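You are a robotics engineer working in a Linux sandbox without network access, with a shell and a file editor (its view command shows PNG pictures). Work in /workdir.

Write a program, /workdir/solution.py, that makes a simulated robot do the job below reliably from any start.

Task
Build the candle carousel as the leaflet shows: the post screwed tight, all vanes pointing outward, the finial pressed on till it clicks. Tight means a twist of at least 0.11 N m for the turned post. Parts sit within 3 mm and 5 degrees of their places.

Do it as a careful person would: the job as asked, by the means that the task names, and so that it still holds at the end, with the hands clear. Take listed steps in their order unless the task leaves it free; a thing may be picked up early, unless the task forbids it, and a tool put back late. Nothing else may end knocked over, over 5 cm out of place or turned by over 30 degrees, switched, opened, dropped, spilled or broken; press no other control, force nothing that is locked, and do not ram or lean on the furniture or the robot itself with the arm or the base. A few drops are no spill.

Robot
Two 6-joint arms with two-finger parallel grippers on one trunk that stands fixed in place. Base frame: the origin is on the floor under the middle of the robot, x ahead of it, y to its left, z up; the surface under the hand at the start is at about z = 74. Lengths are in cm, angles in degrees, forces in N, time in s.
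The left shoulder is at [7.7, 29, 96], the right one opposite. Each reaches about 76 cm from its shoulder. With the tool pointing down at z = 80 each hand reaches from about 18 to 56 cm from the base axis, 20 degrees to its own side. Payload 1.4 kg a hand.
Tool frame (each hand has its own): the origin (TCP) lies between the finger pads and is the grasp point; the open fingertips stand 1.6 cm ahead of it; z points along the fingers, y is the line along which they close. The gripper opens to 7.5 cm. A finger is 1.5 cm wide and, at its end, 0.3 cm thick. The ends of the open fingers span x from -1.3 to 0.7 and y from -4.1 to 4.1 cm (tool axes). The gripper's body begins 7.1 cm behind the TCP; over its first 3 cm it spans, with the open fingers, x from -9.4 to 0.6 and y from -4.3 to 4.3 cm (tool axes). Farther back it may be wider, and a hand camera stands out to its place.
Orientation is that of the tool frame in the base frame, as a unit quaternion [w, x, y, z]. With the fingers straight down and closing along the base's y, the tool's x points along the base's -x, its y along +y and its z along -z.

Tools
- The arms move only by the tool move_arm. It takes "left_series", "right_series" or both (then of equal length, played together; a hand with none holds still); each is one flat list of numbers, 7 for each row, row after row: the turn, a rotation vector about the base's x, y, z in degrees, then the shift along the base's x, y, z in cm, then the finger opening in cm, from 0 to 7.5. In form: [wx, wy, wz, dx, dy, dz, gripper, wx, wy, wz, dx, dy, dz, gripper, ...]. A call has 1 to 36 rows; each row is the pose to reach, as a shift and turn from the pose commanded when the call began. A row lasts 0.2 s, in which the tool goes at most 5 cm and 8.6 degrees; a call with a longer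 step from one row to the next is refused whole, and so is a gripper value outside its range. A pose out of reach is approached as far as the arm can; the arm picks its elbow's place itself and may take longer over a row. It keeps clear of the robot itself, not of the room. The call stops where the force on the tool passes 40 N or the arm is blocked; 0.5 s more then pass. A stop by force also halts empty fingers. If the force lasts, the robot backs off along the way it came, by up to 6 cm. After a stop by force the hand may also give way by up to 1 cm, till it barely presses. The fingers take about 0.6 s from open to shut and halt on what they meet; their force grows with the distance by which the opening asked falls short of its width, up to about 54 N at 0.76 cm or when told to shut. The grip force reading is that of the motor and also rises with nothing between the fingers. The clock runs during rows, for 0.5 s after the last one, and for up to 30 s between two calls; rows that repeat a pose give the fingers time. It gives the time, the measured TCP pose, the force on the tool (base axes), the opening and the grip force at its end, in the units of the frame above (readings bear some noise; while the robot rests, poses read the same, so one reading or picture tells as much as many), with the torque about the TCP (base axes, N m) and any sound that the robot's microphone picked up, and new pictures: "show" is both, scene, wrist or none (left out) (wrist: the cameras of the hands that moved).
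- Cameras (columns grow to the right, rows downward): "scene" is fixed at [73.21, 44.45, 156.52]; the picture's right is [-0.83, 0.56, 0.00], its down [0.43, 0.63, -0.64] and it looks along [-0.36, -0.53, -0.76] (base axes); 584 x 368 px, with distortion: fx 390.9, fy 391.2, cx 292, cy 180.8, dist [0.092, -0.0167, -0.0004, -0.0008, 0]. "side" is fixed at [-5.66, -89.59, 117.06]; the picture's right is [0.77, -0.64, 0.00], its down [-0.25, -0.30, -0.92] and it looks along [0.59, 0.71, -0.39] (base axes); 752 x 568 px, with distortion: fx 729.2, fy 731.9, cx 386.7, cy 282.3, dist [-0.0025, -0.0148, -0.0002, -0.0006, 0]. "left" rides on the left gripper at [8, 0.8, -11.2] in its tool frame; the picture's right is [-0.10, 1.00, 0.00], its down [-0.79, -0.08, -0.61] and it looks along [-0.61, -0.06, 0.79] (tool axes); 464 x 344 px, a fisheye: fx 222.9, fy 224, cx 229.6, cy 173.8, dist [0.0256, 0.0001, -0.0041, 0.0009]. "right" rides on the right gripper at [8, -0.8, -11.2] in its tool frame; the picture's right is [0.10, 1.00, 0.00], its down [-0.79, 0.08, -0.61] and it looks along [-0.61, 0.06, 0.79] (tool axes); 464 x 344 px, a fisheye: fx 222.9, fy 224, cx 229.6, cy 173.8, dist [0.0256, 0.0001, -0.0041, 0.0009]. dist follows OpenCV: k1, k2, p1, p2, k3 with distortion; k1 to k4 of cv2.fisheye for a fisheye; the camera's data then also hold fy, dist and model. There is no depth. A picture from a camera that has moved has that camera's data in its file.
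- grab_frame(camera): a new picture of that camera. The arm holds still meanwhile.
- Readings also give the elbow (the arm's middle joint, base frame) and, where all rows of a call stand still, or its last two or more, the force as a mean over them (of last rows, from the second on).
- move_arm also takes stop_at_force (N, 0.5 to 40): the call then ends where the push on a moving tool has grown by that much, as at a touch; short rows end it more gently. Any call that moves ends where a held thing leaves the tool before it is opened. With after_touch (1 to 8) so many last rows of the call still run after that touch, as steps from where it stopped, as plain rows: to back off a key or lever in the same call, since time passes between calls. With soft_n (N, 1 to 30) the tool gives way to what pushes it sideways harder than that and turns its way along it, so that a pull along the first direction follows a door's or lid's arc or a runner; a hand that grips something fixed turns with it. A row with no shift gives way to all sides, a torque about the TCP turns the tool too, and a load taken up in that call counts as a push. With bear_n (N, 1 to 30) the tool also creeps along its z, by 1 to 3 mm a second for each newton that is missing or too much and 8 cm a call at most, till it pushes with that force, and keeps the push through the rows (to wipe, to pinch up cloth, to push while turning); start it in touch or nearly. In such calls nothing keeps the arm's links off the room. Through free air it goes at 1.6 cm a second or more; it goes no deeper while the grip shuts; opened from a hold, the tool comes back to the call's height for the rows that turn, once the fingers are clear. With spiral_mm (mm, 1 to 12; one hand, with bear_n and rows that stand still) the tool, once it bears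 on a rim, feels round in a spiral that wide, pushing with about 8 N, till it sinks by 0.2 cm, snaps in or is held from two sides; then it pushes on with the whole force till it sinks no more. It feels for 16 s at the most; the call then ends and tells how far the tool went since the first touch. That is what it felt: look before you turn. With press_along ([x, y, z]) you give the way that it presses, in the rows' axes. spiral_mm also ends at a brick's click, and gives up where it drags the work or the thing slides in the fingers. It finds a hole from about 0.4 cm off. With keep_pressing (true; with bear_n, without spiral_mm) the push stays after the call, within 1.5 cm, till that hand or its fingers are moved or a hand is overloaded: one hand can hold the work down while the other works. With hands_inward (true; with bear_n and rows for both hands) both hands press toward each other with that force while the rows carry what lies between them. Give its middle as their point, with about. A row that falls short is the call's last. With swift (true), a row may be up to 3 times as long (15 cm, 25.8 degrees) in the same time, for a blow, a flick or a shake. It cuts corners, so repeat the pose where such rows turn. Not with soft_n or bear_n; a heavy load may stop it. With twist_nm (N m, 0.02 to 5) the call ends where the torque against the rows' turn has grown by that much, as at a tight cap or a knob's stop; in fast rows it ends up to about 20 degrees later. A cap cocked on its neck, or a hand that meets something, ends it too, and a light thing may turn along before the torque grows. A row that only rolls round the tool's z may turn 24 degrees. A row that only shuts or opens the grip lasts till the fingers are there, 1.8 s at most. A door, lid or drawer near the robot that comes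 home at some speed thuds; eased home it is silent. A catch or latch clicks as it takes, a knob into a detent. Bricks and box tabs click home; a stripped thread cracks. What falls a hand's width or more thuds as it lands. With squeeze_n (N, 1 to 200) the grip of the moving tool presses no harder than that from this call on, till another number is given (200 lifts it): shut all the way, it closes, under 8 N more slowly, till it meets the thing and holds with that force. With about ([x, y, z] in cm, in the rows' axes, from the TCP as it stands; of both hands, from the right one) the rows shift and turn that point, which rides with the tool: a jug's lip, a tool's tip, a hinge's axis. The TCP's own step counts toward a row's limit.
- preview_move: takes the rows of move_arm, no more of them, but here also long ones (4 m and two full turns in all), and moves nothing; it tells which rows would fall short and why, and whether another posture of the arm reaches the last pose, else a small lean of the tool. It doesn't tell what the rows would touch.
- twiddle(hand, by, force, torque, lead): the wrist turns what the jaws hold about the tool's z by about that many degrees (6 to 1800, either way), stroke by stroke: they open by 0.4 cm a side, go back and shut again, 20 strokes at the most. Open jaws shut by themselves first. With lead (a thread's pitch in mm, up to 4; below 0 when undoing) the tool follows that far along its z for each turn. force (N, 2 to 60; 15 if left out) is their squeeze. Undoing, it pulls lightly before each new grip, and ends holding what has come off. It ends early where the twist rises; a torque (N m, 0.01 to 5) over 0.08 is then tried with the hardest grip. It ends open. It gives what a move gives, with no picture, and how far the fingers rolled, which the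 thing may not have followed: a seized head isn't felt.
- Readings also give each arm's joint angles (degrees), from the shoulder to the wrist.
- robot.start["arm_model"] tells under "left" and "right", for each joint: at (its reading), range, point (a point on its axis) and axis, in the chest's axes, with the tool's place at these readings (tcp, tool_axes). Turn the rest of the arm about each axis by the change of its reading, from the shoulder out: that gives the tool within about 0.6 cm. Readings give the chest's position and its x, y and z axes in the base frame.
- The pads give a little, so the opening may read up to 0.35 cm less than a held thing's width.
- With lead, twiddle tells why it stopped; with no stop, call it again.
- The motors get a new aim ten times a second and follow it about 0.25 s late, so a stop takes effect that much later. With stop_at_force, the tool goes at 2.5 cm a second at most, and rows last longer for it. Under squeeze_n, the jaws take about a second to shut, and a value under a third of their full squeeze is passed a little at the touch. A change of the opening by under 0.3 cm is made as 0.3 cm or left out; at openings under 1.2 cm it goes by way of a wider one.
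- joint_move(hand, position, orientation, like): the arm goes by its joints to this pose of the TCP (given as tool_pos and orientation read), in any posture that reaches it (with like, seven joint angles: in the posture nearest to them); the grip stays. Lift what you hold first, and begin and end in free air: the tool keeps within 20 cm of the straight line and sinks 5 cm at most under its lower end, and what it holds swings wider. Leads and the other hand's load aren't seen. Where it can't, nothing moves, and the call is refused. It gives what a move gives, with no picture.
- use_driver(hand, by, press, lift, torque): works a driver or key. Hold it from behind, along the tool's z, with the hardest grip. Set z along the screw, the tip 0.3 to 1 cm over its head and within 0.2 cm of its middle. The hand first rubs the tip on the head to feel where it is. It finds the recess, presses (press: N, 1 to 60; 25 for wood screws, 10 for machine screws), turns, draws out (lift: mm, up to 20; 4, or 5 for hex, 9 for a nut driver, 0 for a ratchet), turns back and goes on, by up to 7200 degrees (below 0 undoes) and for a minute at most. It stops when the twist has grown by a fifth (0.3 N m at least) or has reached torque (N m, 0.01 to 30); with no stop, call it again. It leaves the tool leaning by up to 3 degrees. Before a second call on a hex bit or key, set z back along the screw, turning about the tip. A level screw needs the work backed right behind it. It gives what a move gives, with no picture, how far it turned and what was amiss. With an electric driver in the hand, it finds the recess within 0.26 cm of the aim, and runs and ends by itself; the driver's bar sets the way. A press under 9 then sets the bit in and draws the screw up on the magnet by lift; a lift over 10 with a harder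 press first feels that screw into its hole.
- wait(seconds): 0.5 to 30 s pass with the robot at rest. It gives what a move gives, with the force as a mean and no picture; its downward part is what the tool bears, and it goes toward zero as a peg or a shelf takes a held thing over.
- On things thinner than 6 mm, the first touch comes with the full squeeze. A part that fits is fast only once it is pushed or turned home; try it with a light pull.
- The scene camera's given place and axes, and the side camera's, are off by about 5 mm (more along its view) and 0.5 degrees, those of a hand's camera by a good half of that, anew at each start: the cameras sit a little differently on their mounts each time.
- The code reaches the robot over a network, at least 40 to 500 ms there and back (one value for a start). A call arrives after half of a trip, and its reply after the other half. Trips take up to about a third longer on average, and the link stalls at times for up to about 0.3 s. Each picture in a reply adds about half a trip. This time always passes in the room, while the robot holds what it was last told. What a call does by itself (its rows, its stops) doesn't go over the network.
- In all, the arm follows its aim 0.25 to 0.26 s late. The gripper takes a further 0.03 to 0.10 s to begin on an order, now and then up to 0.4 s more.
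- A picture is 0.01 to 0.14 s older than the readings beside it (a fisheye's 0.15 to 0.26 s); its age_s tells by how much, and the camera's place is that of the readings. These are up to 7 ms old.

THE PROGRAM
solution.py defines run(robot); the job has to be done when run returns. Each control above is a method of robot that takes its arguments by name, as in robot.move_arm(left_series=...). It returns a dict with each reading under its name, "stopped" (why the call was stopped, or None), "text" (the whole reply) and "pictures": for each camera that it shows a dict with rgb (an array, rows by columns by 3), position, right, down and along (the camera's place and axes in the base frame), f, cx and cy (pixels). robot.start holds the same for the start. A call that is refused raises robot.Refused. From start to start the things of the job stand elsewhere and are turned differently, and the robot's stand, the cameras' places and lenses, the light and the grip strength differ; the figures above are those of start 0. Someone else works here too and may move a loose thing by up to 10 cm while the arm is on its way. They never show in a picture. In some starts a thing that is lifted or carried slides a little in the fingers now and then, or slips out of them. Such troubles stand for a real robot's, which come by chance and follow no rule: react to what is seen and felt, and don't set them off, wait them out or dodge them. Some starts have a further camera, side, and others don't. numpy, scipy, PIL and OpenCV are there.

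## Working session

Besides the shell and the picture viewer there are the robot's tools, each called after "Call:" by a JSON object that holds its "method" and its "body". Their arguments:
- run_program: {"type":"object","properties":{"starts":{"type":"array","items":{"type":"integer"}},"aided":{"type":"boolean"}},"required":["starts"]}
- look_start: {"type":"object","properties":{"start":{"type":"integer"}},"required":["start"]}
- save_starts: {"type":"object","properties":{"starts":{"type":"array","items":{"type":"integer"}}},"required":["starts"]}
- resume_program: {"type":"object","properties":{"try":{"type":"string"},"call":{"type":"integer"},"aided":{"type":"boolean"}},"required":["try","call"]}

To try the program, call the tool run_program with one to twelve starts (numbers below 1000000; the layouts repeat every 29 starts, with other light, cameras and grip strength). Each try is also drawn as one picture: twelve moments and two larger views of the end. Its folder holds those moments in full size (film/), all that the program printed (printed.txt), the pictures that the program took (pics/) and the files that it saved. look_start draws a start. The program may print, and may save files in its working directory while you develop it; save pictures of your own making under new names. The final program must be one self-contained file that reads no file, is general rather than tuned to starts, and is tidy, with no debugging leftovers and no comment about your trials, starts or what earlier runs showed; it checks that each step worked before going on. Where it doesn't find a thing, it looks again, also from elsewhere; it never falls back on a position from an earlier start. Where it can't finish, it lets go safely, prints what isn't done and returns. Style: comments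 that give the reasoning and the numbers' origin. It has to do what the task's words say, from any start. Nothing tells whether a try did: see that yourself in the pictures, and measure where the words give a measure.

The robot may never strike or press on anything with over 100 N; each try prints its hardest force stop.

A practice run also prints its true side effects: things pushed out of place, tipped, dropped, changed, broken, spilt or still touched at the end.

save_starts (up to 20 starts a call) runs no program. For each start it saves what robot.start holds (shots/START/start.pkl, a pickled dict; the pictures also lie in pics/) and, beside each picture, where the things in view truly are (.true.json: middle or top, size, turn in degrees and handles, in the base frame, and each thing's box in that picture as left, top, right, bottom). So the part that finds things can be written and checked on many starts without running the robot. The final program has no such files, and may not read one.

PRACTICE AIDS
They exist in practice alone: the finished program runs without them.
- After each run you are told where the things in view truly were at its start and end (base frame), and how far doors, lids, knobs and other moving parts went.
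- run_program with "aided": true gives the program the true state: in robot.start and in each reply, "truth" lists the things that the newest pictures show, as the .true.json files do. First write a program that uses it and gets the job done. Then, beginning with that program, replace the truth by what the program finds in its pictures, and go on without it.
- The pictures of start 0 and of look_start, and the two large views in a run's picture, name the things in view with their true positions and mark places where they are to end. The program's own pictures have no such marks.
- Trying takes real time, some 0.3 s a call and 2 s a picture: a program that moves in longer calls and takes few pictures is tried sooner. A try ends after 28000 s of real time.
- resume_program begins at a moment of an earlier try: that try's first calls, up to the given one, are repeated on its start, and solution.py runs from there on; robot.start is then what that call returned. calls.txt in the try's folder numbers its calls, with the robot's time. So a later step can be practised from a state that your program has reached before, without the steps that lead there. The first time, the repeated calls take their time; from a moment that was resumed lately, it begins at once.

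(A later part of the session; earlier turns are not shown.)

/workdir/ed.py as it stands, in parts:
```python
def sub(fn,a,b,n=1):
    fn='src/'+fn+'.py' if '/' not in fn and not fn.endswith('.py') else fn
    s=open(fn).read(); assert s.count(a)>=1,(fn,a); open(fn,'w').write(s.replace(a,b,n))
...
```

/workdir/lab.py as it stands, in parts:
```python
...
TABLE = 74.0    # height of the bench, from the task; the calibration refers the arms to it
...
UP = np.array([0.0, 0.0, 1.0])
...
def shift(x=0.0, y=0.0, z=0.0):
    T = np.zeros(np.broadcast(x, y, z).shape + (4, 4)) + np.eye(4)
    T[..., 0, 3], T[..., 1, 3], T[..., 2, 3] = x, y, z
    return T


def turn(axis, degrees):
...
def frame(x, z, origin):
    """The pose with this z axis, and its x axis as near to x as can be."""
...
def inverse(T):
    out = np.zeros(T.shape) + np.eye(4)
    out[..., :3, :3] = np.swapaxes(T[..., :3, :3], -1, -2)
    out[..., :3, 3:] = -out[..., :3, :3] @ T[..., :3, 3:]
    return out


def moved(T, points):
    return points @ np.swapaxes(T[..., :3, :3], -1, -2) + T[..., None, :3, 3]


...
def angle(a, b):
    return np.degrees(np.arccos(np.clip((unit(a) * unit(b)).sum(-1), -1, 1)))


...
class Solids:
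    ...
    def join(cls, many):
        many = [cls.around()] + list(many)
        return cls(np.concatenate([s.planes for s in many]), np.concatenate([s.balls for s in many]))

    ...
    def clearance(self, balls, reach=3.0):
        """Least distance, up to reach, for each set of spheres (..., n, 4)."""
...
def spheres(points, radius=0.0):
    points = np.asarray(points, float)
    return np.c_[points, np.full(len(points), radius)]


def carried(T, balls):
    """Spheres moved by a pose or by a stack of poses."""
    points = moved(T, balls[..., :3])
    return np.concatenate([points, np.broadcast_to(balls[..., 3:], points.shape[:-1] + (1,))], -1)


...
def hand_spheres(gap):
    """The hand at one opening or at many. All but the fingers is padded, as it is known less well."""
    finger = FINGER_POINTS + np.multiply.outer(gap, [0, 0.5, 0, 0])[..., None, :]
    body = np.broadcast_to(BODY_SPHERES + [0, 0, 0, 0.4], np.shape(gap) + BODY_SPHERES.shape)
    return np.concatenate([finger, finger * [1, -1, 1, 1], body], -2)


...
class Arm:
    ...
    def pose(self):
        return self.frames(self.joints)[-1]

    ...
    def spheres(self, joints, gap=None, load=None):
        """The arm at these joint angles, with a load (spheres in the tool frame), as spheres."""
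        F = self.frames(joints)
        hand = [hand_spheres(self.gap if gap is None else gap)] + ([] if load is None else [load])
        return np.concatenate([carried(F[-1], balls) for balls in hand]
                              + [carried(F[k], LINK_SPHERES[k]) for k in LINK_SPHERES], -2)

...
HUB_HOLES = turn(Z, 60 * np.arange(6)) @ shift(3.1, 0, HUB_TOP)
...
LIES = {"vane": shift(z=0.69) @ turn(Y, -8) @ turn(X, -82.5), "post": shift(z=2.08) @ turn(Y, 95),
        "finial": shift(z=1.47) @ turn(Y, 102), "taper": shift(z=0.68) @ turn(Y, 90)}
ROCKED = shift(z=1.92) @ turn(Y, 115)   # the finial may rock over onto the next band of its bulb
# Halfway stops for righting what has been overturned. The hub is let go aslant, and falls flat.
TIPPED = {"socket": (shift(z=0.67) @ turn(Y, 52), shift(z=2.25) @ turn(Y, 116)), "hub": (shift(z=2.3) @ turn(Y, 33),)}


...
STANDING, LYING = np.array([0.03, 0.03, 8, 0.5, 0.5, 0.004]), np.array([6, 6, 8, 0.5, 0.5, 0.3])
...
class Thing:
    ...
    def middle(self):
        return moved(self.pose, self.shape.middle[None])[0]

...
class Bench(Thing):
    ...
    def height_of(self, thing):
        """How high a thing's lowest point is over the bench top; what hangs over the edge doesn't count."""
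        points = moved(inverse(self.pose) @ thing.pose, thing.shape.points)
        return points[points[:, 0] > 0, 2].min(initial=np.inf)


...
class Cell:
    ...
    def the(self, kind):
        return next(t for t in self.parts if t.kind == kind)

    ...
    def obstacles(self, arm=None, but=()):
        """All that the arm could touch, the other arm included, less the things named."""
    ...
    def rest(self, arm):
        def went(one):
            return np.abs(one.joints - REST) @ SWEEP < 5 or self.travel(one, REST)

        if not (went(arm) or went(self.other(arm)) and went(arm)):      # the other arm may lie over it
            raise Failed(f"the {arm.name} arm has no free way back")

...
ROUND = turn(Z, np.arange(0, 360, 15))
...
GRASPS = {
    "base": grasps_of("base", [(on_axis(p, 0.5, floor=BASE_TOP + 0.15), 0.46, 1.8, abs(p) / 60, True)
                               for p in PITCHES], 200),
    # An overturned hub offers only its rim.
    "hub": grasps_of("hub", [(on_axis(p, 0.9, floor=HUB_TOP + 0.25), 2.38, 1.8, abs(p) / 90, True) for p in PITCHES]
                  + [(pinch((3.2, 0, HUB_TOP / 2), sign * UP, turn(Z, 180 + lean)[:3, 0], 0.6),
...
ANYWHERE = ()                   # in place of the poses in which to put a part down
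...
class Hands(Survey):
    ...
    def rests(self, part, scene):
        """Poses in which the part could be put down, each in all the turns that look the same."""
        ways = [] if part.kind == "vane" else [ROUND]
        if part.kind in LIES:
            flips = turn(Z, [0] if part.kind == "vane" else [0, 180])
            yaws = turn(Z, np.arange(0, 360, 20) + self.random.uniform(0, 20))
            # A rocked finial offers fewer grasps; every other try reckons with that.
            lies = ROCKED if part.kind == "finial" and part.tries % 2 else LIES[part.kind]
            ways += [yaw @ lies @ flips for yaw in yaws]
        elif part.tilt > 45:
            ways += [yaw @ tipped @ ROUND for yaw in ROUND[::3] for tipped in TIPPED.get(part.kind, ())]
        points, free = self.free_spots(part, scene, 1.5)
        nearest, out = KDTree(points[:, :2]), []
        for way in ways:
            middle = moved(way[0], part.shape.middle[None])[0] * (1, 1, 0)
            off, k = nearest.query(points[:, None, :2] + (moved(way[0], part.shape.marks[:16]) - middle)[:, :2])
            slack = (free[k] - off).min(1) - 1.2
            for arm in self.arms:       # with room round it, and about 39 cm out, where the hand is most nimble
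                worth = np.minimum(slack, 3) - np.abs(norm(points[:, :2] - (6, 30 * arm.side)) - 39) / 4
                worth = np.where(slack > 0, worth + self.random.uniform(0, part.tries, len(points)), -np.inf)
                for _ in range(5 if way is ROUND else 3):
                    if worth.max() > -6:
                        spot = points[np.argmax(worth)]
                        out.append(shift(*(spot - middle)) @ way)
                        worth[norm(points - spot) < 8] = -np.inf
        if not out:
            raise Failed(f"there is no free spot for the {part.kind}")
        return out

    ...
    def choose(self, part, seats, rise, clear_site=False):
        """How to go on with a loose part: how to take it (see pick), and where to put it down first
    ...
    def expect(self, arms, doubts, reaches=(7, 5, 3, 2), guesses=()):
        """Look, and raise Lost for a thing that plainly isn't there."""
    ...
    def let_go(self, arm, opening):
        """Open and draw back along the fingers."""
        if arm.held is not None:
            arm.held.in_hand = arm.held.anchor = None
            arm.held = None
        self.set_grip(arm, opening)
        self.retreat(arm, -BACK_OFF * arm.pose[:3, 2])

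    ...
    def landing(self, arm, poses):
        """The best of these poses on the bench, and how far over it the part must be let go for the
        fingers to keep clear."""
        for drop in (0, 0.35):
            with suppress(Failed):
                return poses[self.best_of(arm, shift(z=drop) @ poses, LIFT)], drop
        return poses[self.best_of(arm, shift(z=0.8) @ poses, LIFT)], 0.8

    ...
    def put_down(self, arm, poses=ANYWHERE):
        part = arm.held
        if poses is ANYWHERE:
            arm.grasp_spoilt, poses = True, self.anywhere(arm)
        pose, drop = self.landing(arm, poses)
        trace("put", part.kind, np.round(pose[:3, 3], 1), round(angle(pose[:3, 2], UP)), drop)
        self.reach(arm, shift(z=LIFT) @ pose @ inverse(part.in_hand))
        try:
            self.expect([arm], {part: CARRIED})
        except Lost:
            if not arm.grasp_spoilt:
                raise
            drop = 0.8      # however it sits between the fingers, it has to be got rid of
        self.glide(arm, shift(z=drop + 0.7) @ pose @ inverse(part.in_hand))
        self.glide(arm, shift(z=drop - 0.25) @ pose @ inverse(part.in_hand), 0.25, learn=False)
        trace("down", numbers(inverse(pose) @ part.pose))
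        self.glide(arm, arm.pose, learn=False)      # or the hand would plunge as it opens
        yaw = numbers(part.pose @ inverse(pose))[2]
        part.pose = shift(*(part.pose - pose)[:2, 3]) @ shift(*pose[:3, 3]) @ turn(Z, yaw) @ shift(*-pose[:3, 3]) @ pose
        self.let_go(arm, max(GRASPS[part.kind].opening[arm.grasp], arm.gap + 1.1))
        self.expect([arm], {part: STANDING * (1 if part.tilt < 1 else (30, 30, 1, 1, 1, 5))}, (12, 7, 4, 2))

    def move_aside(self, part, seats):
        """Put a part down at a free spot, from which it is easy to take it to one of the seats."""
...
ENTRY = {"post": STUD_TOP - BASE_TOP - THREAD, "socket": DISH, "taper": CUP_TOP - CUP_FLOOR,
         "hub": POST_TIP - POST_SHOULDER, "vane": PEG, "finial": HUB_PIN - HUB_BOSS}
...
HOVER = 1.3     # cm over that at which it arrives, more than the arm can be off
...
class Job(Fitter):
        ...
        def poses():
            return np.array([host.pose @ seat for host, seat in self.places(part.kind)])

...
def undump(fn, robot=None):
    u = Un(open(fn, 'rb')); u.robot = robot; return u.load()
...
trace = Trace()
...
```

```bash
cd /workdir; cat src/60_cell.py | sed -n 1,304p
```

```text
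# ---------------------------------------------------------------------------------------------
# The work cell: moving the arms among the things, and taking pictures of them.
# ---------------------------------------------------------------------------------------------

SWEEP = np.array([0.75, 0.7, 0.6, 0.42, 0.3, 0.2])  # cm that the hand sweeps for each joint's degree
REST = np.array([-8.0, -5, 95, 72, 90, 0])          # joints with the hand raised, out to its own side
BERTH = 1.3                                         # cm kept from everything on the way


class Cell:
    def __init__(self, robot):
        self.robot = robot
        self.arms = [Arm(name, robot.start) for name in SIDES]
        self.bench, self.parts = None, []
        self.clutter = Solids.around()      # what was seen but is none of the parts
        self.tries = {}                     # for each kind, the failures with the one that was last lost
        self.clicked = False
        self.random = np.random.default_rng(0)
        self.lens = View(robot.start["pictures"]["left"], *self.arms)

    def other(self, arm):
        return self.arms[arm is self.arms[0]]

    def the(self, kind):
        return next(t for t in self.parts if t.kind == kind)

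    def things(self):
        return [self.bench] + self.parts

    def obstacles(self, arm=None, but=()):
        """All that the arm could touch, the other arm included, less the things named."""
        solids = [TRUNK, self.clutter]
        solids += [t.solids() for t in self.parts if t not in but and not (arm and arm.held is t)]
        if self.bench is None:      # till the bench is found, keep high and near
            solids.append(Solids.around(box((15, 100), (-90, 90), (70, 85)), box((56, 100), (-90, 90), (70, 104)),
                                        box((0, 100), (50, 90), (70, 160))))
        else:
            solids += [self.bench.furniture()] + [self.bench.solids()] * (self.bench not in but)
        return Solids.join(solids + ([self.other(arm).solids()] if arm else []))

    @staticmethod
    def load(arm):
        return None if arm.held is None else carried(arm.held.in_hand, arm.held.shape.skin)

    @staticmethod
    def room(arm, joints, scene, gap=None, load=None):
        """How far the arm, at each of these joint angles, stays from the scene, the bench top and itself."""
        balls = arm.spheres(joints, gap, load)
        F = arm.frames(joints)
        hand = moved(F[-1], np.array([(8, 0, -11.2), (0, 0, 0), (-4.4, 0, -7)]))
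        upper, fore = moved(inverse(F[1]), hand), moved(inverse(F[2]), hand)
        to_upper = norm(upper - np.clip(upper, 0, [0, 0, UPPER_ARM])).min(-1) - 10
        to_fore = norm(fore - np.clip(fore, [0, 0, FOREARM[2]], FOREARM)).min(-1) - 7
        return np.min([scene.clearance(balls), (balls[..., 2] - balls[..., 3]).min(-1) - TABLE, to_upper, to_fore], 0)

    # ----- moving -----

    def note(self, reply):
        self.clicked |= any(sound in str(reply.get("heard")) for sound in ("snap", "click"))
        for arm in self.arms:
            arm.take(reply)
            if arm.held is not None:
                arm.held.pose = arm.pose @ arm.held.in_hand
        return reply

    def send(self, arm, aims, **options):
        """Play these aims. A stop sets both arms' aims to where they are; a row that falls short
        leaves this arm's somewhere on the way."""
        aims = arm.rows(aims)
        for at in range(0, len(aims), ROWS):
            reply = self.note(self.robot.move_arm(**arm.series(aims[at:at + ROWS]), **options))
            arm.aim = aims[at:at + ROWS][-1]
            if reply["stopped"] or "out of reach" in reply["text"]:
                trace("STOP", arm.aim, arm.read, said(reply))
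                if reply["stopped"]:
                    self.other(arm).relax()
                self.renew_aim(arm)
                raise Stopped(f"the {arm.name} arm was stopped: {reply['stopped'] or 'out of reach'}")
        return reply

    def renew_aim(self, arm):
        """Rows count from the commanded pose; a joint move to where the arm stands makes that known again."""
        arm.relax()
        for aim in (arm.read, np.clip(arm.read, *PLAN_RANGE)):
            T = links(arm.side, aim)[-1]
            x, y, z, w = Rotation.from_matrix(T[:3, :3]).as_quat()
            with suppress(self.robot.Refused):
                self.note(self.robot.joint_move(hand=arm.name, position=T[:3, 3].tolist(), orientation=[w, x, y, z],
                                                like=np.insert(aim, 2, 0).tolist()))
                arm.aim, arm.adrift = aim, False
                trace("renewed", aim, arm.read)
                return
        arm.adrift = True

    def follow(self, arm, path, learn=True, push=0.0, **options):
        """Go through these true joint angles, one for each row, pushing down with so many newtons."""
        if not np.isfinite(path).all():
            raise Failed(f"the {arm.name} arm can't reach that far")
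        before = arm.joints
        aims, way, run = arm.aims_for(path)
        strain = arm.strain_for(path, -push * UP)
        ramp = np.minimum(np.arange(1, len(path) + 1) / min(len(path), 5), 1)[:, None]
        aims += ramp * strain + (1 - ramp) * arm.strain
        arm.strain = strain[-1]
        reply = self.send(arm, np.vstack([aims, aims[-1]]), **options)
        # The gears' play is taken up in the way that a joint last truly moved.
        arm.play = np.where(run > 0.8, way, np.clip(arm.play + (arm.joints - before) / 0.12, -1, 1))
        miss = path[-1] - arm.joints
        if learn and not push:      # friction is known only roughly, so the leads are kept up to date
            miss = np.clip(miss, -0.6, 0.6) * (run > 0.8)
            arm.lead += miss * np.where(WAYS == way, 0.25, 0.1)
            arm.lead = WAYS * np.clip(WAYS * arm.lead, 0, 2.2 * FRICTION)
        self.note(reply)
        return reply

    def glide(self, arm, T, step=0.5, **options):
        """Take the tool straight to the pose T."""
        way = numbers(inverse(arm.pose) @ T)
        path = arm.solve(between(arm.pose, T, max(2, int(np.ceil(max(norm(way[3:]), norm(way[:3]) / 5) / step)))))
        if spare_range(path).min() < -5:
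            raise Failed(f"the {arm.name} arm can't reach that far")
        return self.follow(arm, path, **options)

    def trim(self, arm, T, point=np.zeros(3), within=(0.6, 0.6, 1.0, 0.06, 0.06, 0.1), tries=4):
        """Bring a point of the tool to where it is at the tool pose T, within the given turns and
        shifts (base axes). A joint that moves lands about 0.14 degrees off, so each try uses those
        few joints that promise the least error."""
        for attempt in range(tries + 1):
            now = moved(arm.pose, point[None])[0]
            error = np.r_[numbers(T @ inverse(arm.pose))[:3], moved(T, point[None])[0] - now] / within
            if np.abs(error).max() < 1 or attempt == tries:
                return
            points, axes = joint_axes(arm.side, arm.joints)
            J = np.c_[axes, np.radians(np.cross(axes, now - points))].T / np.array(within)[:, None]
            choices = []
            for used in np.stack(grid(*[(False, True)] * 6), -1)[1:]:
                step = np.zeros(6)
                step[used] = np.linalg.lstsq(J[:, used], error, rcond=None)[0]
                stuck = np.maximum(0.25 - np.abs(step), 0)      # a short step may not break away at all
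                scatter = (used * (0.14 ** 2 + stuck ** 2) * (J * J).sum(0)).sum()
                choices.append((norm(error - J @ step) ** 2 + scatter, step))
            step = min(choices, key=lambda choice: choice[0])[1]
            self.follow(arm, arm.joints + np.outer([0.1, 0.55, 1], step), learn=False)

    def route(self, arm, goal, scene, berth):
        """Joint angles, row by row, on a free way to the goal; None if there is none."""
        start, load = arm.joints, self.load(arm)
        ends = np.array([start, goal])
        end_room = self.room(arm, ends, scene, load=load) - 0.1

        def leg(a, b):
            q = a + np.linspace(0, 1, int(np.abs(b - a) @ SWEEP / 1.5) + 2)[:, None] * (b - a)
            room = self.room(arm, q, scene, load=load)
            need = np.minimum((end_room + 0.12 * np.abs(q[:, None] - ends) @ SWEEP).min(1), berth)
            return (q, room) if (room >= need).all() else None

        def free(q):
            q = np.clip(q[spare_range(q) > -15], *PLAN_RANGE)
            return q[self.room(arm, q, scene, load=load) > berth] if len(q) else q

        def way_out(q):
            """Small steps from a tight place toward more room and height."""
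            steps = [q]
            for _ in range(14):
                near = np.clip(self.random.normal(steps[-1], 0.45 / SWEEP, (70, 6)), *PLAN_RANGE)
                room = self.room(arm, near, scene, load=load)
                steps.append(near[np.argmax(room + 0.1 * arm.frames(near)[-1][:, 2, 3])])
                if room.max() > 2.5:
                    break
            return steps[1:]

        T = arm.frames(ends)[-1]
        vias = [arm.solve(shift(z=z) @ T @ shift(z=-back)) for z, back in ((4, 0), (9, 0), (15, 0), (0, 5), (6, 7))]
        vias = np.vstack(vias + [ends - [0, lift, 0, 0, 0, 0] for lift in (10, 22, 35)] + [arm.trail])
        nodes, legs = ends, {}
        for stage in range(4):      # straight, then by the likely places, then by more and more drawn ones
            if stage == 1:
                nodes = np.vstack([nodes, free(np.vstack([vias, REST]))])
            elif stage:
                outs = way_out(start) + way_out(goal)
                drawn = self.random.choice(np.vstack([vias, ends, ends]), 70 * stage - 80)
                nodes = np.vstack([nodes, outs, free(self.random.normal(drawn, 12 * berth))])
            # A long leg from a tight place is unlikely to be free.
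            tight = 1 / (np.maximum(self.room(arm, nodes, scene, load=load), 0) + 0.3)
            apart = cdist(nodes * SWEEP, nodes * SWEEP)
            cost, close = apart * (0.3 + np.maximum.outer(tight, tight)) + 2, np.exp(-(apart / 10) ** 2)
            for _ in range(40):
                # A leg that is blocked also speaks against the legs that run close by it.
                weights = cost.copy()
                for (a, b), found in legs.items():
                    if found is None:
                        weights += 12 * np.outer(close[a], close[b])
                for pair, found in legs.items():
                    weights[pair] = 0 if found is None else cost[pair]
                came_from, chain = dijkstra(weights, indices=0, return_predecessors=True)[1], [1]
                while chain[0] > 0:
                    chain.insert(0, came_from[chain[0]])
                if chain[0] < 0:
                    break
                for pair in zip(chain, chain[1:]):
                    if pair not in legs:
                        legs[pair] = leg(*nodes[list(pair)])
                    if legs[pair] is None:
                        break
                else:
                    joints, room = zip(*(legs[pair] for pair in zip(chain, chain[1:])))
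                    return self.paced(np.concatenate(joints), np.concatenate(room), load)
        return None

    @staticmethod
    def paced(q, room, load):
        """Rows along a way: the lagging joints cut corners, so they are short where room is scarce."""
        gone = np.r_[0, np.cumsum(np.abs(np.diff(q, axis=0)) @ SWEEP + 1e-9)]
        stride = np.minimum(0.8 + 2.0 * np.maximum(ndimage.minimum_filter1d(room, 7), 0), 7 if load is None else 5)
        stride = np.minimum(stride, np.minimum(2 + gone, 0.8 + 0.6 * (gone[-1] - gone)))
        rows = np.r_[0, np.cumsum(np.diff(gone) / stride[1:])]
        at = np.linspace(0, rows[-1], int(rows[-1]) + 2)[1:]
        return np.stack([np.interp(at, rows, angles) for angles in q.T], -1)

    def travel(self, arm, goal, but=()):
        """Go to these joint angles by a free way. Tells whether there was one."""
        scene = self.obstacles(arm, but)
        for berth in (BERTH, BERTH / 3):
            path = self.route(arm, goal, scene, berth)
            if path is not None:
                break
        else:
            return False
        arm.trail = path[::-2][:8]
        self.follow(arm, path)
        if np.abs(arm.joints - goal) @ SWEEP > 6:
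            self.renew_aim(arm)
            raise Failed(f"the {arm.name} arm fell short of its goal")
        return True

    def rest(self, arm):
        def went(one):
            return np.abs(one.joints - REST) @ SWEEP < 5 or self.travel(one, REST)

        if not (went(arm) or went(self.other(arm)) and went(arm)):      # the other arm may lie over it
            raise Failed(f"the {arm.name} arm has no free way back")

    # ----- looking -----

    def snap(self, arm):
        picture = self.robot.grab_frame(camera=arm.name)["pictures"][arm.name]
        return View(picture, arm, self.other(arm))

    def in_sight(self, cameras, points):
        """What each camera pose tells of each point, if that lies where the hand leaves the picture free."""
        P = moved(inverse(cameras), points)
        uv = self.lens.project(P)
        across, down = np.moveaxis((uv - self.lens.centre) / self.lens.focal, -1, 0)
        free = self.lens.framed(P, uv, 30) & ((down < -0.15) | (np.abs(across) > 0.62 + 0.7 * down))
        return tells_of(points - cameras[:, None, :3, 3]) * free[..., None, None]

    def viewpoint(self, arm, points, known, distance, unhidden=None, shun=()):
        """Move the arm's camera to where it adds most to what is known of the points.

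        known holds an information matrix for each point and is brought up to date. With unhidden,
        solids, a point counts only where these leave it in sight; such looks are hard to come by,
        so the picture's sides are tried too, and the best are refined. shun is kept clear of."""
        draw, scene = self.random.uniform, Solids.join([self.obstacles(arm), *shun])
        floor = known + 0.02 * np.eye(3)

        def sees(cameras):
            if unhidden is None:
                return np.ones((len(cameras), len(points)))
            return np.reshape([~unhidden.hide(points, eye) for eye in cameras[:, :3, 3]], (-1, len(points)))

        def drawn(count, across, down):
            eyes = (shift(*points[self.random.integers(len(points), size=700)].T) @ turn(Z, draw(0, 360, 700))
                    @ turn(Y, draw(5, 82, 700)) @ shift(z=draw(*distance, 700)) @ turn(X, 180))
            chance = sees(eyes).mean(1) ** 2 + 1e-9
            eyes = eyes[self.random.choice(len(eyes), count, p=chance / chance.sum())] @ turn(Z, draw(0, 360, count))
            return arm.solve(eyes @ turn(Y, draw(*across, count)) @ turn(X, draw(*down, count)) @ inverse(arm.camera))

        def ranked(joints, most):
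            joints = joints[spare_range(joints) > 0][:most]
            if len(joints):
                joints = joints[self.room(arm, joints, scene, load=self.load(arm)) > 2.2]
            cameras = arm.frames(joints)[-1] @ arm.camera
            tells = self.in_sight(cameras, points) * sees(cameras)[..., None, None]
            gain = (np.linalg.slogdet(floor + tells)[1] - np.linalg.slogdet(floor)[1]).sum(1)
            worth = (gain * (1 - 0.0012 * np.abs(joints - arm.joints) @ SWEEP)
                     * (norm(cameras[:, :3, 3] - points.mean(0)) > distance[0]))
            return [(worth[k], joints[k], tells[k]) for k in np.argsort(-worth)[:8] if worth[k] > 0]

        if unhidden is None:
            best = ranked(drawn(4000, (-22, 22), (-32, -12)), 400)
        else:
            best = []
            for _ in range(3):
                best = best or ranked(drawn(16000, (-56, 56), (-34, 16)), 1500)
            for spread_by in (7, 4) if best else ():
                near = np.repeat([joints for _, joints, _ in best], 200 // len(best), 0)
                best = sorted(best + ranked(self.random.normal(near, spread_by), 200), key=lambda b: -b[0])[:8]
        for _, joints, tells in best:
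            if self.travel(arm, joints):
                known += tells
                return True
        return False
```

```bash
cd /workdir; export OMP_NUM_THREADS=1; diff -rq src v/src044; cat dev/common.py; cat t61.py
```

```text
import pickle, time, sys, os
np.set_printoptions(precision=2, suppress=True, linewidth=170)
class Tap:
    def __init__(s, robot): s.r, s.start, s.n, s.Refused, s.log, s.truth = robot, robot.start, 0, robot.Refused, [], robot.start.get('truth')
    def __getattr__(s, k):
        f = getattr(s.r, k)
        def g(**kw):
            r = f(**kw); s.n += 1; s.truth = r.get('truth') or s.truth
            s.log.append((s.n, k, kw, {a: b for a, b in r.items() if a not in ('pictures', 'truth')}))
            return r
        return g
class Pk(pickle.Pickler):
    def persistent_id(s, o):
        if isinstance(o, Tap): return 'robot'
        if isinstance(o, Shape): return 'S' + [k for k, v in SHAPES.items() if v is o][0]
        if isinstance(o, type) and o.__name__ in ('Arm', 'View', 'Thing', 'Bench', 'Solids', 'Survey', 'Job', 'Hands', 'Fitter', 'Cell', 'Grasps') : return 'C' + o.__name__
class Un(pickle.Unpickler):
    robot = None
    def persistent_load(s, k): return s.robot if k == 'robot' else SHAPES[k[1:]] if k[0] == 'S' else globals()[k[1:]]
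def dump(o, fn):
    with open(fn, 'wb') as f: Pk(f).dump(o)
def undump(fn, robot=None):
    u = Un(open(fn, 'rb')); u.robot = robot; return u.load()
def overlay(view, things, z=2, col=(0, 255, 0)):
    im = cv2.resize(view.image, None, fx=z, fy=z, interpolation=cv2.INTER_CUBIC); im = (255 * (im / 255.) ** .8).astype(np.uint8)
    scene = Solids.join(t.solids() for t in things)
    for t in things:
        for p in view.outline(t, scene)[1]: cv2.circle(im, (int((p[0] + .5) * z * 16 - 8), int((p[1] + .5) * z * 16 - 8)), 14, col, -1, cv2.LINE_AA, 4)
    return im
def sheet(ims, cols, fn='/workdir/v/a.png'):
    ims = list(ims)
    while len(ims) % cols: ims.append(ims[0] * 0)
    cv2.imwrite(fn, np.vstack([np.hstack(ims[j:j + cols]) for j in range(0, len(ims), cols)])[..., ::-1])
def crop(view, t, things, cm=3.5, size=300, draw=True, point=None):
    P = moved(inverse(view.pose), (t.middle if point is None else point)[None]); u, v = view.project(P)[0]; h = cm * view.focal[0] / norm(P[0]); z = size / (2 * h)
    M = np.array([[z, 0, size / 2 - z * u], [0, z, size / 2 - z * v]]); im = cv2.warpAffine(view.image, M, (size, size), flags=cv2.INTER_CUBIC)
    im = (255 * (im / 255.) ** .75).astype(np.uint8); scene = Solids.join(o.solids() for o in things)
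    for o in (things if draw == 'all' else [t] if draw else []):
        for p in view.outline(o, scene)[1]:
            q = M @ np.r_[p, 1]
            if 0 <= q[0] < size and 0 <= q[1] < size: cv2.circle(im, (int(q[0] * 16), int(q[1] * 16)), 18, (0, 255, 0), -1, cv2.LINE_AA, 4)
    return im

T0 = time.time()
class Trace:
    robot = None; f = None
    def __call__(s, *a):
        line = ' '.join(str(x) for x in a).replace('array', '').replace('np.float64', '')
        if s.robot is None: return print(line)
        s.f = s.f or open('trace.txt', 'w')
        s.f.write(f'[{s.robot.n} {time.time() - T0:.0f}s] {line}\n'); s.f.flush()
trace = Trace()
View.fix = np.eye(4)

def save(c, name):
    c.calls = c.robot.n; c.log = c.robot.log; dump(c, name + '.pkl'); trace('SAVED', name, c.calls)
def resume(robot, fn):
    robot = Tap(robot); trace.robot = robot; c = undump('/workdir/runs/' + fn + '.pkl', robot); robot.n = c.calls; c.note(robot.start); return c
def said(r, *skip):
    known = ('time', 'left_', 'right_', 'chest', 'left joints', 'right joints', 'taken', 'stops so far')
    return ' | '.join(l for l in r['text'].split('\n') if not l.startswith(known) and 'truth' not in l[:8])[:400]
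SHOTS = []; DUMP = False
def shot(c, t, cm=3.0, point=None):
    for v in c.views: SHOTS.append(crop(v, t, c.things(), cm, 260, 'all', point))
    os.makedirs('shots', exist_ok=True); sheet(SHOTS[-len(c.views):], len(c.views), 'shots/%d.jpg' % c.robot.n); del SHOTS[:]
    if DUMP:
        r = c.robot; log = getattr(c, 'log', None); c.log = None; os.makedirs('m', exist_ok=True); dump(c, 'm/%d.pkl' % r.n); c.log = log
Arm.strain = np.zeros(6)
Thing.host = Thing.seat = None
def probe(c,part,host,seats,entry,tip,pushes,deeper=0.,dip=.5):
    arm=c.fetch(part,host.pose@seats,entry+1.3); save(c,'got')
    seat,eyes=c.present(arm,host,seats,entry,tip)
    def state(tag,r):
        trace(tag,numbers(inverse(host.pose@seat)@part.pose),r[arm.name+'_ft_force'],arm.gap,said(r))
    at=lambda h: host.pose@seat@shift(z=h)@inverse(part.in_hand)
    for attempt in range(4):
        r=c.glide(arm,at(entry-dip),0.15,learn=False); state('dip',r)
        c.expect(eyes,{t:t.doubt/4 for t in [part]+host.line()},(5,3,2,2)); state('seen',r); shot(c,part,3,moved(part.pose,tip[None])[0])
        if (inverse(host.pose@seat)@part.pose)[2,3]<entry-.2: break
        c.glide(arm,at(entry+.3),0.2); c.line_up(arm,eyes,host,seat,entry+.25,tip)
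    else: raise Failed('no entry')
    for push in pushes:
        if np.hypot(*(inverse(host.pose@seat)@part.pose)[:2,3])>.5: raise Failed('slipped')
        r=c.glide(arm,at(-deeper if not push else min(0,(inverse(host.pose@seat)@part.pose)[2,3])),0.15,learn=False,push=push); state(push,r)
    r=c.glide(arm,arm.pose,learn=False); state('relax',r)
    c.let_go(arm,GRASPS[part.kind].opening[arm.grasp])
    c.expect(eyes,{part:LYING/3,**{t:t.doubt/4 for t in host.line()}},(5,3,2,2)); state('seen',r); shot(c,part,3,moved(part.pose,tip[None])[0])
    part.host,part.seat=host,inverse(host.pose)@part.pose
    return seat
Thing.anchor = None
def upgrade(c):
    for a in c.arms:
        if a.lead[1,1]>1.0: a.lead=np.array([-FRICTION,FRICTION])
    for t in c.parts:
        if t.kind=='taper' and t.host is None and t.in_hand is None:
            S=c.bench.pose@TAPER_RACK_SEATS; t.pose=t.anchor=S[np.argmin(norm(S[:,:3,3]-t.pose[:3,3]))]
        if t.host and t.anchor is None and t.kind!='hub':
            if t.kind=='socket': t.seat=frame(t.seat[:3,0],UP,(BASE_HOLES@shift(z=-DISH))[np.argmin(norm(BASE_HOLES[:,:3,3]-t.seat[:3,3])),:3,3])
            t.anchor=t.seat
    carry_along(c.parts)
Arm.trail = np.zeros((0, 6))
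Arm.grasp_spoilt = Arm.adrift = False; Cell.clicked = False
import traceback
def save_step(c):
    save_step.k = getattr(save_step, 'k', 0) + 1
    v = c.views; c.views = v[-2:]; c.calls = c.robot.n; c.log = []; dump(c, 's%d.pkl' % c.calls); c.views = v
    trace('STEP', c.calls, 'cpu %.0f' % time.process_time(), 'fitted', sum(t.host is not None for t in c.parts))
def trace_failure(c, e):
    trace('FAILURE', repr(e), ' < '.join(f.name for f in traceback.extract_tb(e.__traceback__)[::-1]))
    if not isinstance(e, Failed): trace(traceback.format_exc())
    c.calls = c.robot.n; c.log = c.robot.log[-60:]; v = getattr(c, 'views', []); c.views = v[-6:]; dump(c, 'f%d.pkl' % c.calls); c.views = v
def finish(c):
    try:
        failure = c.work(); c.stand_clear(); trace('END', failure, 'cpu %.0f' % time.process_time()); print('END', failure, 'calls', c.robot.n, 'cpu %.0f' % time.process_time())
    except Exception as e:
        trace_failure(c, e); print('CRASH', traceback.format_exc()[-600:])
    c.log = c.robot.log; c.views = c.views[-6:]; dump(c, 'end.pkl')
    if c.robot.truth:
        import json; json.dump(c.robot.grab_frame(camera='scene').get('truth'), open('truth.json', 'w'))
Thing.leaflet = None; Thing.furniture = Bench.furniture
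Thing.height_of = Bench.height_of; Thing.leaflet = shift(42, -22)
Cell.tries = {}
from t10 import *
import lab; lab.trace.__class__.__call__=lambda *a:None
# dry run of the plans: choose() for every part, teleporting
for s in map(int,sys.argv[1:]):
    fn=f'v/det{s}.pkl'
    c=undump(fn if os.path.exists(fn) and os.path.getmtime(fn)>time.time()-86400 and True else sorted(glob.glob(f'runs/*_start{s}/survey.pkl'))[-1]); c.__class__=Job; t0=time.time()
    for a in c.arms: a.fix=np.eye(4); a.lead=np.array([-FRICTION,FRICTION])
    for t in c.parts: t.tries=0
    c.clutter=Solids.around(); c.choose_site(); out=[]
    def plan(part,seats,rise,clear=False):
        txt=part.kind[:3]
        for _ in range(5):
            try: (arm,g,tw,slew),rest=c.choose(part,seats,rise,clear)
            except Blocked: c.current=part; dump(c,f'v/blk{s}{part.kind}.pkl'); return txt+f' BLOCKED{np.round(part.middle[:2])}'
            txt+=arm.name[0].upper()+(f'({slew})' if slew else '')
            if rest is None: return txt
            part.pose=rest[0]; part.anchor=None
            if clear: return txt+'~'
        return txt+' LOOP'
    for t in c.parts:
        if t.kind!='base' and norm((moved(t.pose,t.shape.marks)-c.site)[:,:2]).min()<12: out.append(plan(t,c.seats_at_site(t.kind),LIFT,True))
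    b=c.the('base'); out.append(plan(b,c.seats_at_site('base'),LIFT)); b.pose=shift(*c.site)@turn(Z,c.random.uniform(0,90))
    for kind in ORDER:
        if kind=='vane':
            for _ in range(8):
                h=c.hemmed_in()
                if not h: break
                out.append('HEM'+plan(h[0],c.seats_at_site(h[0].kind),LIFT,True)); h[0].tries+='BLOCK' in out[-1]
        for t in sorted([t for t in c.parts if t.kind==kind],key=lambda t:-t.middle[2]):
            pl=c.places(kind) if kind=='post' or c.the('post').host else []
            if not pl: continue
            poses=np.array([h.pose@x for h,x in pl]) if kind!='vane' else c.the('hub').pose@ROUND@HUB_HOLES[0]
            out.append(plan(t,poses,ENTRY[kind]+HOVER)); t.host,t.seat=pl[0]; t.anchor=None; carry_along(c.parts)
    print(s,np.round(c.site[:2]),round(time.time()-t0),' '.join(out),flush=True)
```

```bash
cd /workdir; export OMP_NUM_THREADS=1; cat > /tmp/e.py <<'E'
import sys; sys.path.insert(0,'/workdir')
from ed import *
sub('40_shapes','''# Halfway stops for righting what has been overturned. The hub is let go aslant, and falls flat.
TIPPED = {"socket": (shift(z=0.67) @ turn(Y, 52), shift(z=2.25) @ turn(Y, 116)), "hub": (shift(z=2.3) @ turn(Y, 33),)}
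''','''# Halfway stops for righting what has been overturned. The hub is let go aslant, and falls flat. A vane
# rolls to its usual side from any roll between -136 and 32 degrees, where its centre of mass is highest.
TIPPED = {"socket": (shift(z=0.67) @ turn(Y, 52), shift(z=2.25) @ turn(Y, 116)), "hub": (shift(z=2.3) @ turn(Y, 33),),
          "vane": (shift(z=1.46) @ turn(Y, -9) @ turn(X, -120), shift(z=1.57) @ turn(Y, 14) @ turn(X, -18))}
''')
sub('80_hands','''        """Poses in which the part could be put down, each in all the turns that look the same."""
        ways = [] if part.kind == "vane" else [ROUND]
        if part.kind in LIES:
            flips = turn(Z, [0] if part.kind == "vane" else [0, 180])
            yaws = turn(Z, np.arange(0, 360, 20) + self.random.uniform(0, 20))
            # A rocked finial offers fewer grasps; every other try reckons with that.
            lies = ROCKED if part.kind == "finial" and part.tries % 2 else LIES[part.kind]
            ways += [yaw @ lies @ flips for yaw in yaws]
        elif part.tilt > 45:
''','''        """Poses in which the part could be put down, in sets that come to the same once it is let go."""
        ways, yaws = [ROUND], turn(Z, np.arange(0, 360, 20) + self.random.uniform(0, 20))
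        if part.kind == "vane":
            overturned = part.tilt > 20 and angle(part.pose[2, :3], LIES["vane"][2, :3]) > 30
            tipped = TIPPED["vane"] * bool(overturned or part.in_hand is not None)
            ways = [yaw @ np.array([LIES["vane"], *tipped]) for yaw in yaws]
        elif part.kind in LIES:
            # A rocked finial offers fewer grasps; every other try reckons with that.
            lies = ROCKED if part.kind == "finial" and part.tries % 2 else LIES[part.kind]
            ways += [yaw @ lies @ turn(Z, [0, 180]) for yaw in yaws]
        elif part.tilt > 45:
''')
sub('80_hands','''        self.let_go(arm, max(GRASPS[part.kind].opening[arm.grasp], arm.gap + 1.1))
        self.expect([arm], {part: STANDING''','''        self.let_go(arm, max(GRASPS[part.kind].opening[arm.grasp], arm.gap + 1.1))
        if part.kind == "vane":     # however it was tipped, it rolls to its usual side
            part.pose = frame(part.pose[:3, 0], UP, np.r_[part.pose[:2, 3], TABLE]) @ LIES["vane"]
        self.expect([arm], {part: STANDING''')
E
python3 /tmp/e.py; ./build.sh drop; grep -n "def frame" -A10 src/10_geometry.py
cat > t117.py <<'E'
from lab import *
import lab,glob; lab.trace.__class__.__call__=lambda *a:None
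c=undump(sys.argv[1]); rng=np.random.default_rng(int(sys.argv[2]))
print([(t.kind,t.host is not None) for t in c.parts if t.kind in('vane','hub')])
for a in c.arms:
    if a.held is not None: a.held.in_hand=None; a.held=None
v=next(t for t in c.parts if t.kind=='vane' and not t.host)
L={'B':shift(z=1.84)@turn(Y,7.2)@turn(X,146.3),'C':shift(z=.69)@turn(Y,-9.2)@turn(X,90)}
seats=c.the('hub').pose@ROUND@HUB_HOLES[0]
for n in range(int(sys.argv[3])):
    k='BC'[n%2]; sc=c.obstacles(but=[v])
    while 1:
        v.pose=shift(rng.uniform(24,56),rng.uniform(-45,45),TABLE)@turn(Z,rng.uniform(0,360))@L[k]
        if sc.clearance(spheres(moved(v.pose,v.shape.marks)))>0.3 and c.bench.height_of(v)<1 and moved(inverse(c.bench.pose),v.middle[None])[0,0]>1: break
    txt=f'{k} {np.round(v.middle[:2])}'; v.tries=0; v.anchor=None; t0=time.time()
    for hop in range(5):
        try: (arm,g,tw,slew),rest=c.choose(v,seats,ENTRY['vane']+HOVER)
        except Blocked:
            txt+=' BLOCKED'
            if v.tries: break
            v.tries=1; continue
        txt+=f' {arm.name[0]}{g}'+(f'({slew})' if slew else '')
        if rest is None: txt+=' OK'; break
        if rest is ANYWHERE: txt+=' ANY'; break
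        arm.held,arm.grasp=v,g; v.in_hand=inverse(GRASPS['vane'].poses[g])
        try: pose,drop=c.landing(arm,rest)
        except Failed: txt+=' NOLAND'; pose=rest[0]
        txt+='>%.0f'%Rotation.from_matrix(pose[:3,:3]).as_euler('ZYX',degrees=True)[2]
        arm.held=v.in_hand=None; v.pose=frame(pose[:3,0],UP,np.r_[pose[:2,3],TABLE])@LIES['vane']
    print(txt,round(time.time()-t0),flush=True)
E
(python3 t117.py runs/047_start169/s1660.pkl 0 24 > /tmp/a.txt & python3 t117.py runs/047_start170/s1865.pkl 1 24 > /tmp/b.txt; wait); cat /tmp/a.txt /tmp/b.txt
```

```text
54:def frame(x, z, origin):
55-    """The pose with this z axis, and its x axis as near to x as can be."""
56-    z = unit(z)
57-    y = unit(np.cross(z, x))
58-    T = shift(*np.moveaxis(origin + 0 * y, -1, 0))
59-    T[..., :3, 0], T[..., :3, 1], T[..., :3, 2] = np.cross(y, z), y, z
60-    return T
61-
62-
63-def inverse(T):
64-    out = np.zeros(T.shape) + np.eye(4)
[('vane', True), ('vane', True), ('vane', True), ('hub', True), ('vane', True), ('vane', False), ('vane', True)]
B [ 48. -20.] BLOCKED BLOCKED 8
C [ 51. -46.] BLOCKED r118 ANY 8
B [34. 10.] BLOCKED l19 ANY 8
C [ 50. -27.] BLOCKED r42 ANY 8
B [35. 35.] l15(15)>-120 l107>-82 l108 OK 5
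C [ 53. -23.] BLOCKED r140 ANY 7
B [34. 41.] BLOCKED l15(-15)>-120 l108 OK 8
C [54. -7.] BLOCKED l120 ANY 7
B [36. 18.] BLOCKED l89 ANY 8
C [ 53. -38.] BLOCKED r116 ANY 8
B [57. 42.] BLOCKED l19 ANY 8
C [55. 42.] BLOCKED l119 ANY 7
B [49. 42.] l15>-120 l107>-82 l108 OK 5
C [51. -1.] BLOCKED BLOCKED 8
B [ 55. -22.] BLOCKED r121(15) ANY 8
C [34. 26.] BLOCKED l44 ANY 8
B [41. 38.] BLOCKED l15(30)>-120 l107>-82 l108 OK 9
C [ 56. -37.] BLOCKED r140 ANY 7
B [40. 39.] BLOCKED l87 ANY 8
C [ 36. -24.] BLOCKED r138 ANY 8
B [ 57. -13.] BLOCKED r121(15) ANY 7
C [ 54. -20.] BLOCKED r120 ANY 7
B [33. 36.] l15(-30)>-120 l107>-82 l108 OK 5
C [55. -5.] BLOCKED BLOCKED 7
[('vane', True), ('vane', True), ('hub', True), ('vane', True), ('vane', False), ('vane', False), ('vane', False)]
B [43. 43.] l15>-120 l132>-82 l108 OK 7
C [ 51. -15.] BLOCKED r43 ANY 11
B [47. -9.] r15>-120 r108 OK 5
C [51. 20.] BLOCKED l44 ANY 10
B [ 38. -37.] BLOCKED r87 ANY 10
C [52.  8.] BLOCKED l119 ANY 10
B [ 45. -25.] BLOCKED r89 ANY 10
C [ 50. -31.] BLOCKED r117 ANY 10
B [48. 35.] l15>-120 l132>-82 l108 OK 7
C [47. 34.] BLOCKED l46 ANY 11
B [49. -9.] r15(-30)>-120 r108 OK 6
C [48. 32.] BLOCKED l65 ANY 11
B [ 52. -43.] BLOCKED r89 ANY 11
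C [ 43. -26.] BLOCKED r44 ANY 11
B [53.  8.] BLOCKED l89 ANY 10
C [ 56. -19.] BLOCKED r118 ANY 10
B [ 44. -31.] r15(15)>-120 r108 OK 5
C [56. 21.] BLOCKED l118 ANY 10
B [51.  7.] l15(15)>-120 l132>-83 l108 OK 7
C [49.  2.] BLOCKED r140 ANY 10
B [ 42. -23.] l15>-120 l132>-83 l108 OK 7
C [51.  5.] BLOCKED r95 ANY 10
B [54. -5.] r15(15)>-120 r108 OK 5
C [ 55. -11.] BLOCKED r140 ANY 10
```

```bash
cd /workdir; export OMP_NUM_THREADS=1; cat > t118.py <<'E'
from lab import *
G=GRASPS['vane']
def P(z,p,r): return shift(z=z)@turn(Y,p)@turn(X,r)
L={'B':P(1.84,7.2,146.3),'C':P(.69,-9.2,90),'230':P(1.64,-8,230),'240':P(1.46,-9,240),'342':P(1.57,14,-18),'0':P(1.5,10,0),'15':P(1.55,7,15)}
for g in range(len(G.cost)):
    row=[]
    for k,T in L.items():
        tool=T@G.poses[g]; b=carried(tool,hand_spheres(G.opening[g])); row.append(((b[:,2]-b[:,3]).min(),angle(tool[:3,2],-UP)))
    if any(r[0]>-0.3 for r in row[:2]): print('%3d'%g,'w %.2f'%(G.width[g]),' | '.join('%3s %6.2f %3.0f'%(k if r[0]>.08 else ' ',*r) for k,r in zip(L,row)))
E
python3 t118.py; grep -n "def hand_spheres" -B12 -A22 src/20_kinematics.py src/10_geometry.py src/30_arm.py | cut -d- -f3- | head -80
```

```text
 15 w 0.94   B   0.82  54 |     -13.89 110 | 230   1.47  31 | 240   0.43  41 |     -20.03 140 |     -21.89 158 |     -21.84 171
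 16 w 0.94   B   1.88  34 |     -10.11  90 |      -1.21  50 |      -3.60  60 |     -21.54 157 |     -21.46 170 |     -19.79 163
 17 w 0.94   B   2.04  15 |      -5.35  70 |      -5.13  70 |      -7.28  80 |     -20.91 166 |     -18.92 158 |     -17.11 144
 18 w 0.94   B   2.11  10 |      -0.23  51 |      -8.49  90 |     -10.52 100 |     -18.21 154 |     -16.96 139 |     -16.00 125
 19 w 0.94   B   1.91  27 |      -0.12  31 |     -12.26 110 |     -15.02 120 |     -16.53 136 |     -15.42 119 |     -13.22 105
 20 w 0.20      -6.04  93 |   C   1.87  42 |     -18.84 131 |     -18.79 131 |      -4.36  89 |      -1.04  74 |  15   1.28  62
 21 w 0.20      -5.46  90 |   C   2.07  31 |     -21.76 156 |     -21.87 156 |      -3.20  81 |   0   0.54  63 |  15   1.46  48
 22 w 0.20      -4.92  86 |   C   1.87  40 |     -20.82 169 |     -21.07 174 |      -2.20  74 |   0   0.84  57 |  15   1.59  43
 42 w 3.15      -1.14  73 |   C   0.11  36 |     -13.49 116 |     -15.01 120 |      -9.73 113 |      -5.52  97 |      -3.20  85
 43 w 3.15      -0.84  66 |   C   0.23  21 |     -15.57 126 |     -17.35 131 |      -9.24 112 |      -5.13  95 |      -2.66  81
 44 w 3.15      -0.79  60 |   C   0.38   6 |     -16.78 134 |     -18.72 142 |      -8.31 111 |      -4.68  93 |      -2.21  77
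 45 w 3.15      -0.71  57 |   C   0.33   9 |     -17.05 139 |     -19.01 149 |      -7.02 107 |      -4.21  90 |      -1.90  75
 46 w 3.15      -0.65  56 |   C   0.18  24 |     -16.34 140 |     -18.22 150 |      -6.50 103 |      -3.83  87 |      -1.74  74
 47 w 3.15      -0.74  57 |      -0.01  39 |     -14.72 137 |     -16.39 145 |      -5.76  98 |      -3.48  85 |      -1.92  74
 63 w 0.20      -6.35  95 |   C   0.36  56 |     -13.19 112 |     -13.04 111 |      -5.55  96 |      -4.35  84 |      -3.41  75
 64 w 0.20      -5.94  93 |   C   0.46  42 |     -17.60 131 |     -17.56 131 |      -4.38  89 |      -1.57  74 |  15   0.39  62
 65 w 0.20      -5.47  90 |   C   0.61  32 |     -20.19 151 |     -20.28 151 |      -3.45  83 |      -0.21  65 |  15   0.54  51
 66 w 0.20      -5.08  88 |   C   0.59  33 |     -20.66 168 |     -20.85 171 |      -2.67  77 |   0   0.22  59 |  15   0.67  44
 67 w 0.20      -4.75  85 |       0.04  43 |     -18.94 165 |     -19.21 169 |      -2.13  73 |   0   0.32  57 |  15   0.65  44
 86 w 0.94   B   1.85  34 |     -10.13  90 | 230   1.38  50 |      -1.53  60 |     -18.91 157 |     -21.46 170 |     -22.05 163
 87 w 0.94   B   2.03  15 |      -6.79  70 |      -3.78  70 |      -6.56  80 |     -21.21 166 |     -21.89 158 |     -20.83 144
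 88 w 0.94   B   2.11  10 |      -2.87  51 |      -8.54  90 |     -10.89 100 |     -21.41 154 |     -20.14 139 |     -17.55 125
 89 w 0.94   B   1.93  27 |      -0.15  31 |     -12.35 110 |     -14.02 120 |     -19.48 136 |     -16.43 119 |     -12.61 105
 90 w 0.94   B   1.81  47 |       0.04  14 |     -14.72 130 |     -15.56 139 |     -15.65 117 |     -12.00 100 |      -9.36  85
 91 w 0.94      -2.45  66 |       0.05  14 |     -15.38 149 |     -17.53 158 |     -11.69  98 |      -8.77  80 |      -5.82  65
 92 w 0.20      -7.09  93 |   C   1.70  42 |     -16.52 131 |     -16.57 131 |      -7.24  89 |      -4.85  74 |      -2.73  62
 93 w 0.20      -6.60  90 |   C   2.07  31 |     -18.35 156 |     -18.29 156 |      -5.74  81 |      -2.07  63 |  15   0.96  48
 94 w 0.20      -5.88  86 |   C   1.89  40 |     -21.87 169 |     -21.99 174 |      -3.72  74 |   0   0.84  57 |  15   1.60  43
 95 w 0.20      -5.21  84 |   C   1.60  57 |     -21.10 147 |     -21.33 149 |      -2.20  71 |   0   0.75  60 |  15   1.42  51
115 w 3.15      -4.97  73 |       0.08  36 |     -11.96 116 |     -13.49 120 |      -9.37 113 |      -6.59  97 |      -5.53  85
116 w 3.15      -3.23  66 |   C   0.21  21 |     -12.76 126 |     -14.39 131 |      -9.77 112 |      -6.44  95 |      -4.69  81
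117 w 3.15      -1.52  60 |   C   0.37   6 |     -13.87 134 |     -15.44 142 |      -9.68 111 |      -6.14  93 |      -3.81  77
118 w 3.15      -0.72  57 |   C   0.34   9 |     -15.82 139 |     -17.64 149 |      -9.12 107 |      -5.72  90 |      -2.96  75
119 w 3.15      -0.65  56 |   C   0.20  24 |     -16.89 140 |     -18.84 150 |      -8.93 103 |      -5.29  87 |      -2.19  74
120 w 3.15      -0.73  57 |   C   0.09  39 |     -17.00 137 |     -18.96 145 |      -8.39  98 |      -4.79  85 |      -1.72  74
137 w 0.20      -6.99  93 |   C   0.29  42 |     -15.29 131 |     -15.34 131 |      -7.26  89 |      -5.38  74 |      -3.61  62
138 w 0.20      -6.61  90 |   C   0.60  32 |     -16.09 151 |     -16.01 151 |      -6.10  83 |      -3.16  65 |      -0.65  51
139 w 0.20      -6.17  88 |   C   0.60  33 |     -19.43 168 |     -19.47 171 |      -4.77  77 |      -1.04  59 |  15   0.66  44
140 w 0.20      -5.66  85 |   C   0.45  43 |     -20.74 165 |     -20.89 169 |      -3.43  73 |   0   0.32  57 |  15   0.66  44
141 w 0.20      -5.12  84 |   C   0.20  57 |     -19.85 147 |     -20.10 149 |      -2.25  71 |   0   0.21  60 |  15   0.53  51
                2: spheres(box((3, 8.5, 14, 19.5, 24.5), (0,), (6,)), 4.4),
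                3: spheres([(3, 0, 2), (7.4, 0, 4.5)], 4.0)}
# The robot's slab, its mast and the two shoulders.
TRUNK = Solids.around(box((-15, 17.5), (-43, 43), (70, 86)), drum(4, 86, 170) + [-2, 0, 0],
                      drum(7, 86, 101) + [6, 30, 0], drum(7, 86, 101) + [6, -30, 0])


def hand_solids(gap, camera=True):
    finger = FINGER_SOLIDS.at(shift(y=gap / 2))
    return Solids.join([finger, finger.at(MIRROR), BODY_SOLIDS] + [CAMERA_SOLIDS] * camera)


src/20_kinematics.py:124:def hand_spheres(gap):
    """The hand at one opening or at many. All but the fingers is padded, as it is known less well."""
    finger = FINGER_POINTS + np.multiply.outer(gap, [0, 0.5, 0, 0])[..., None, :]
    body = np.broadcast_to(BODY_SPHERES + [0, 0, 0, 0.4], np.shape(gap) + BODY_SPHERES.shape)
    return np.concatenate([finger, finger * [1, -1, 1, 1], body], -2)
```

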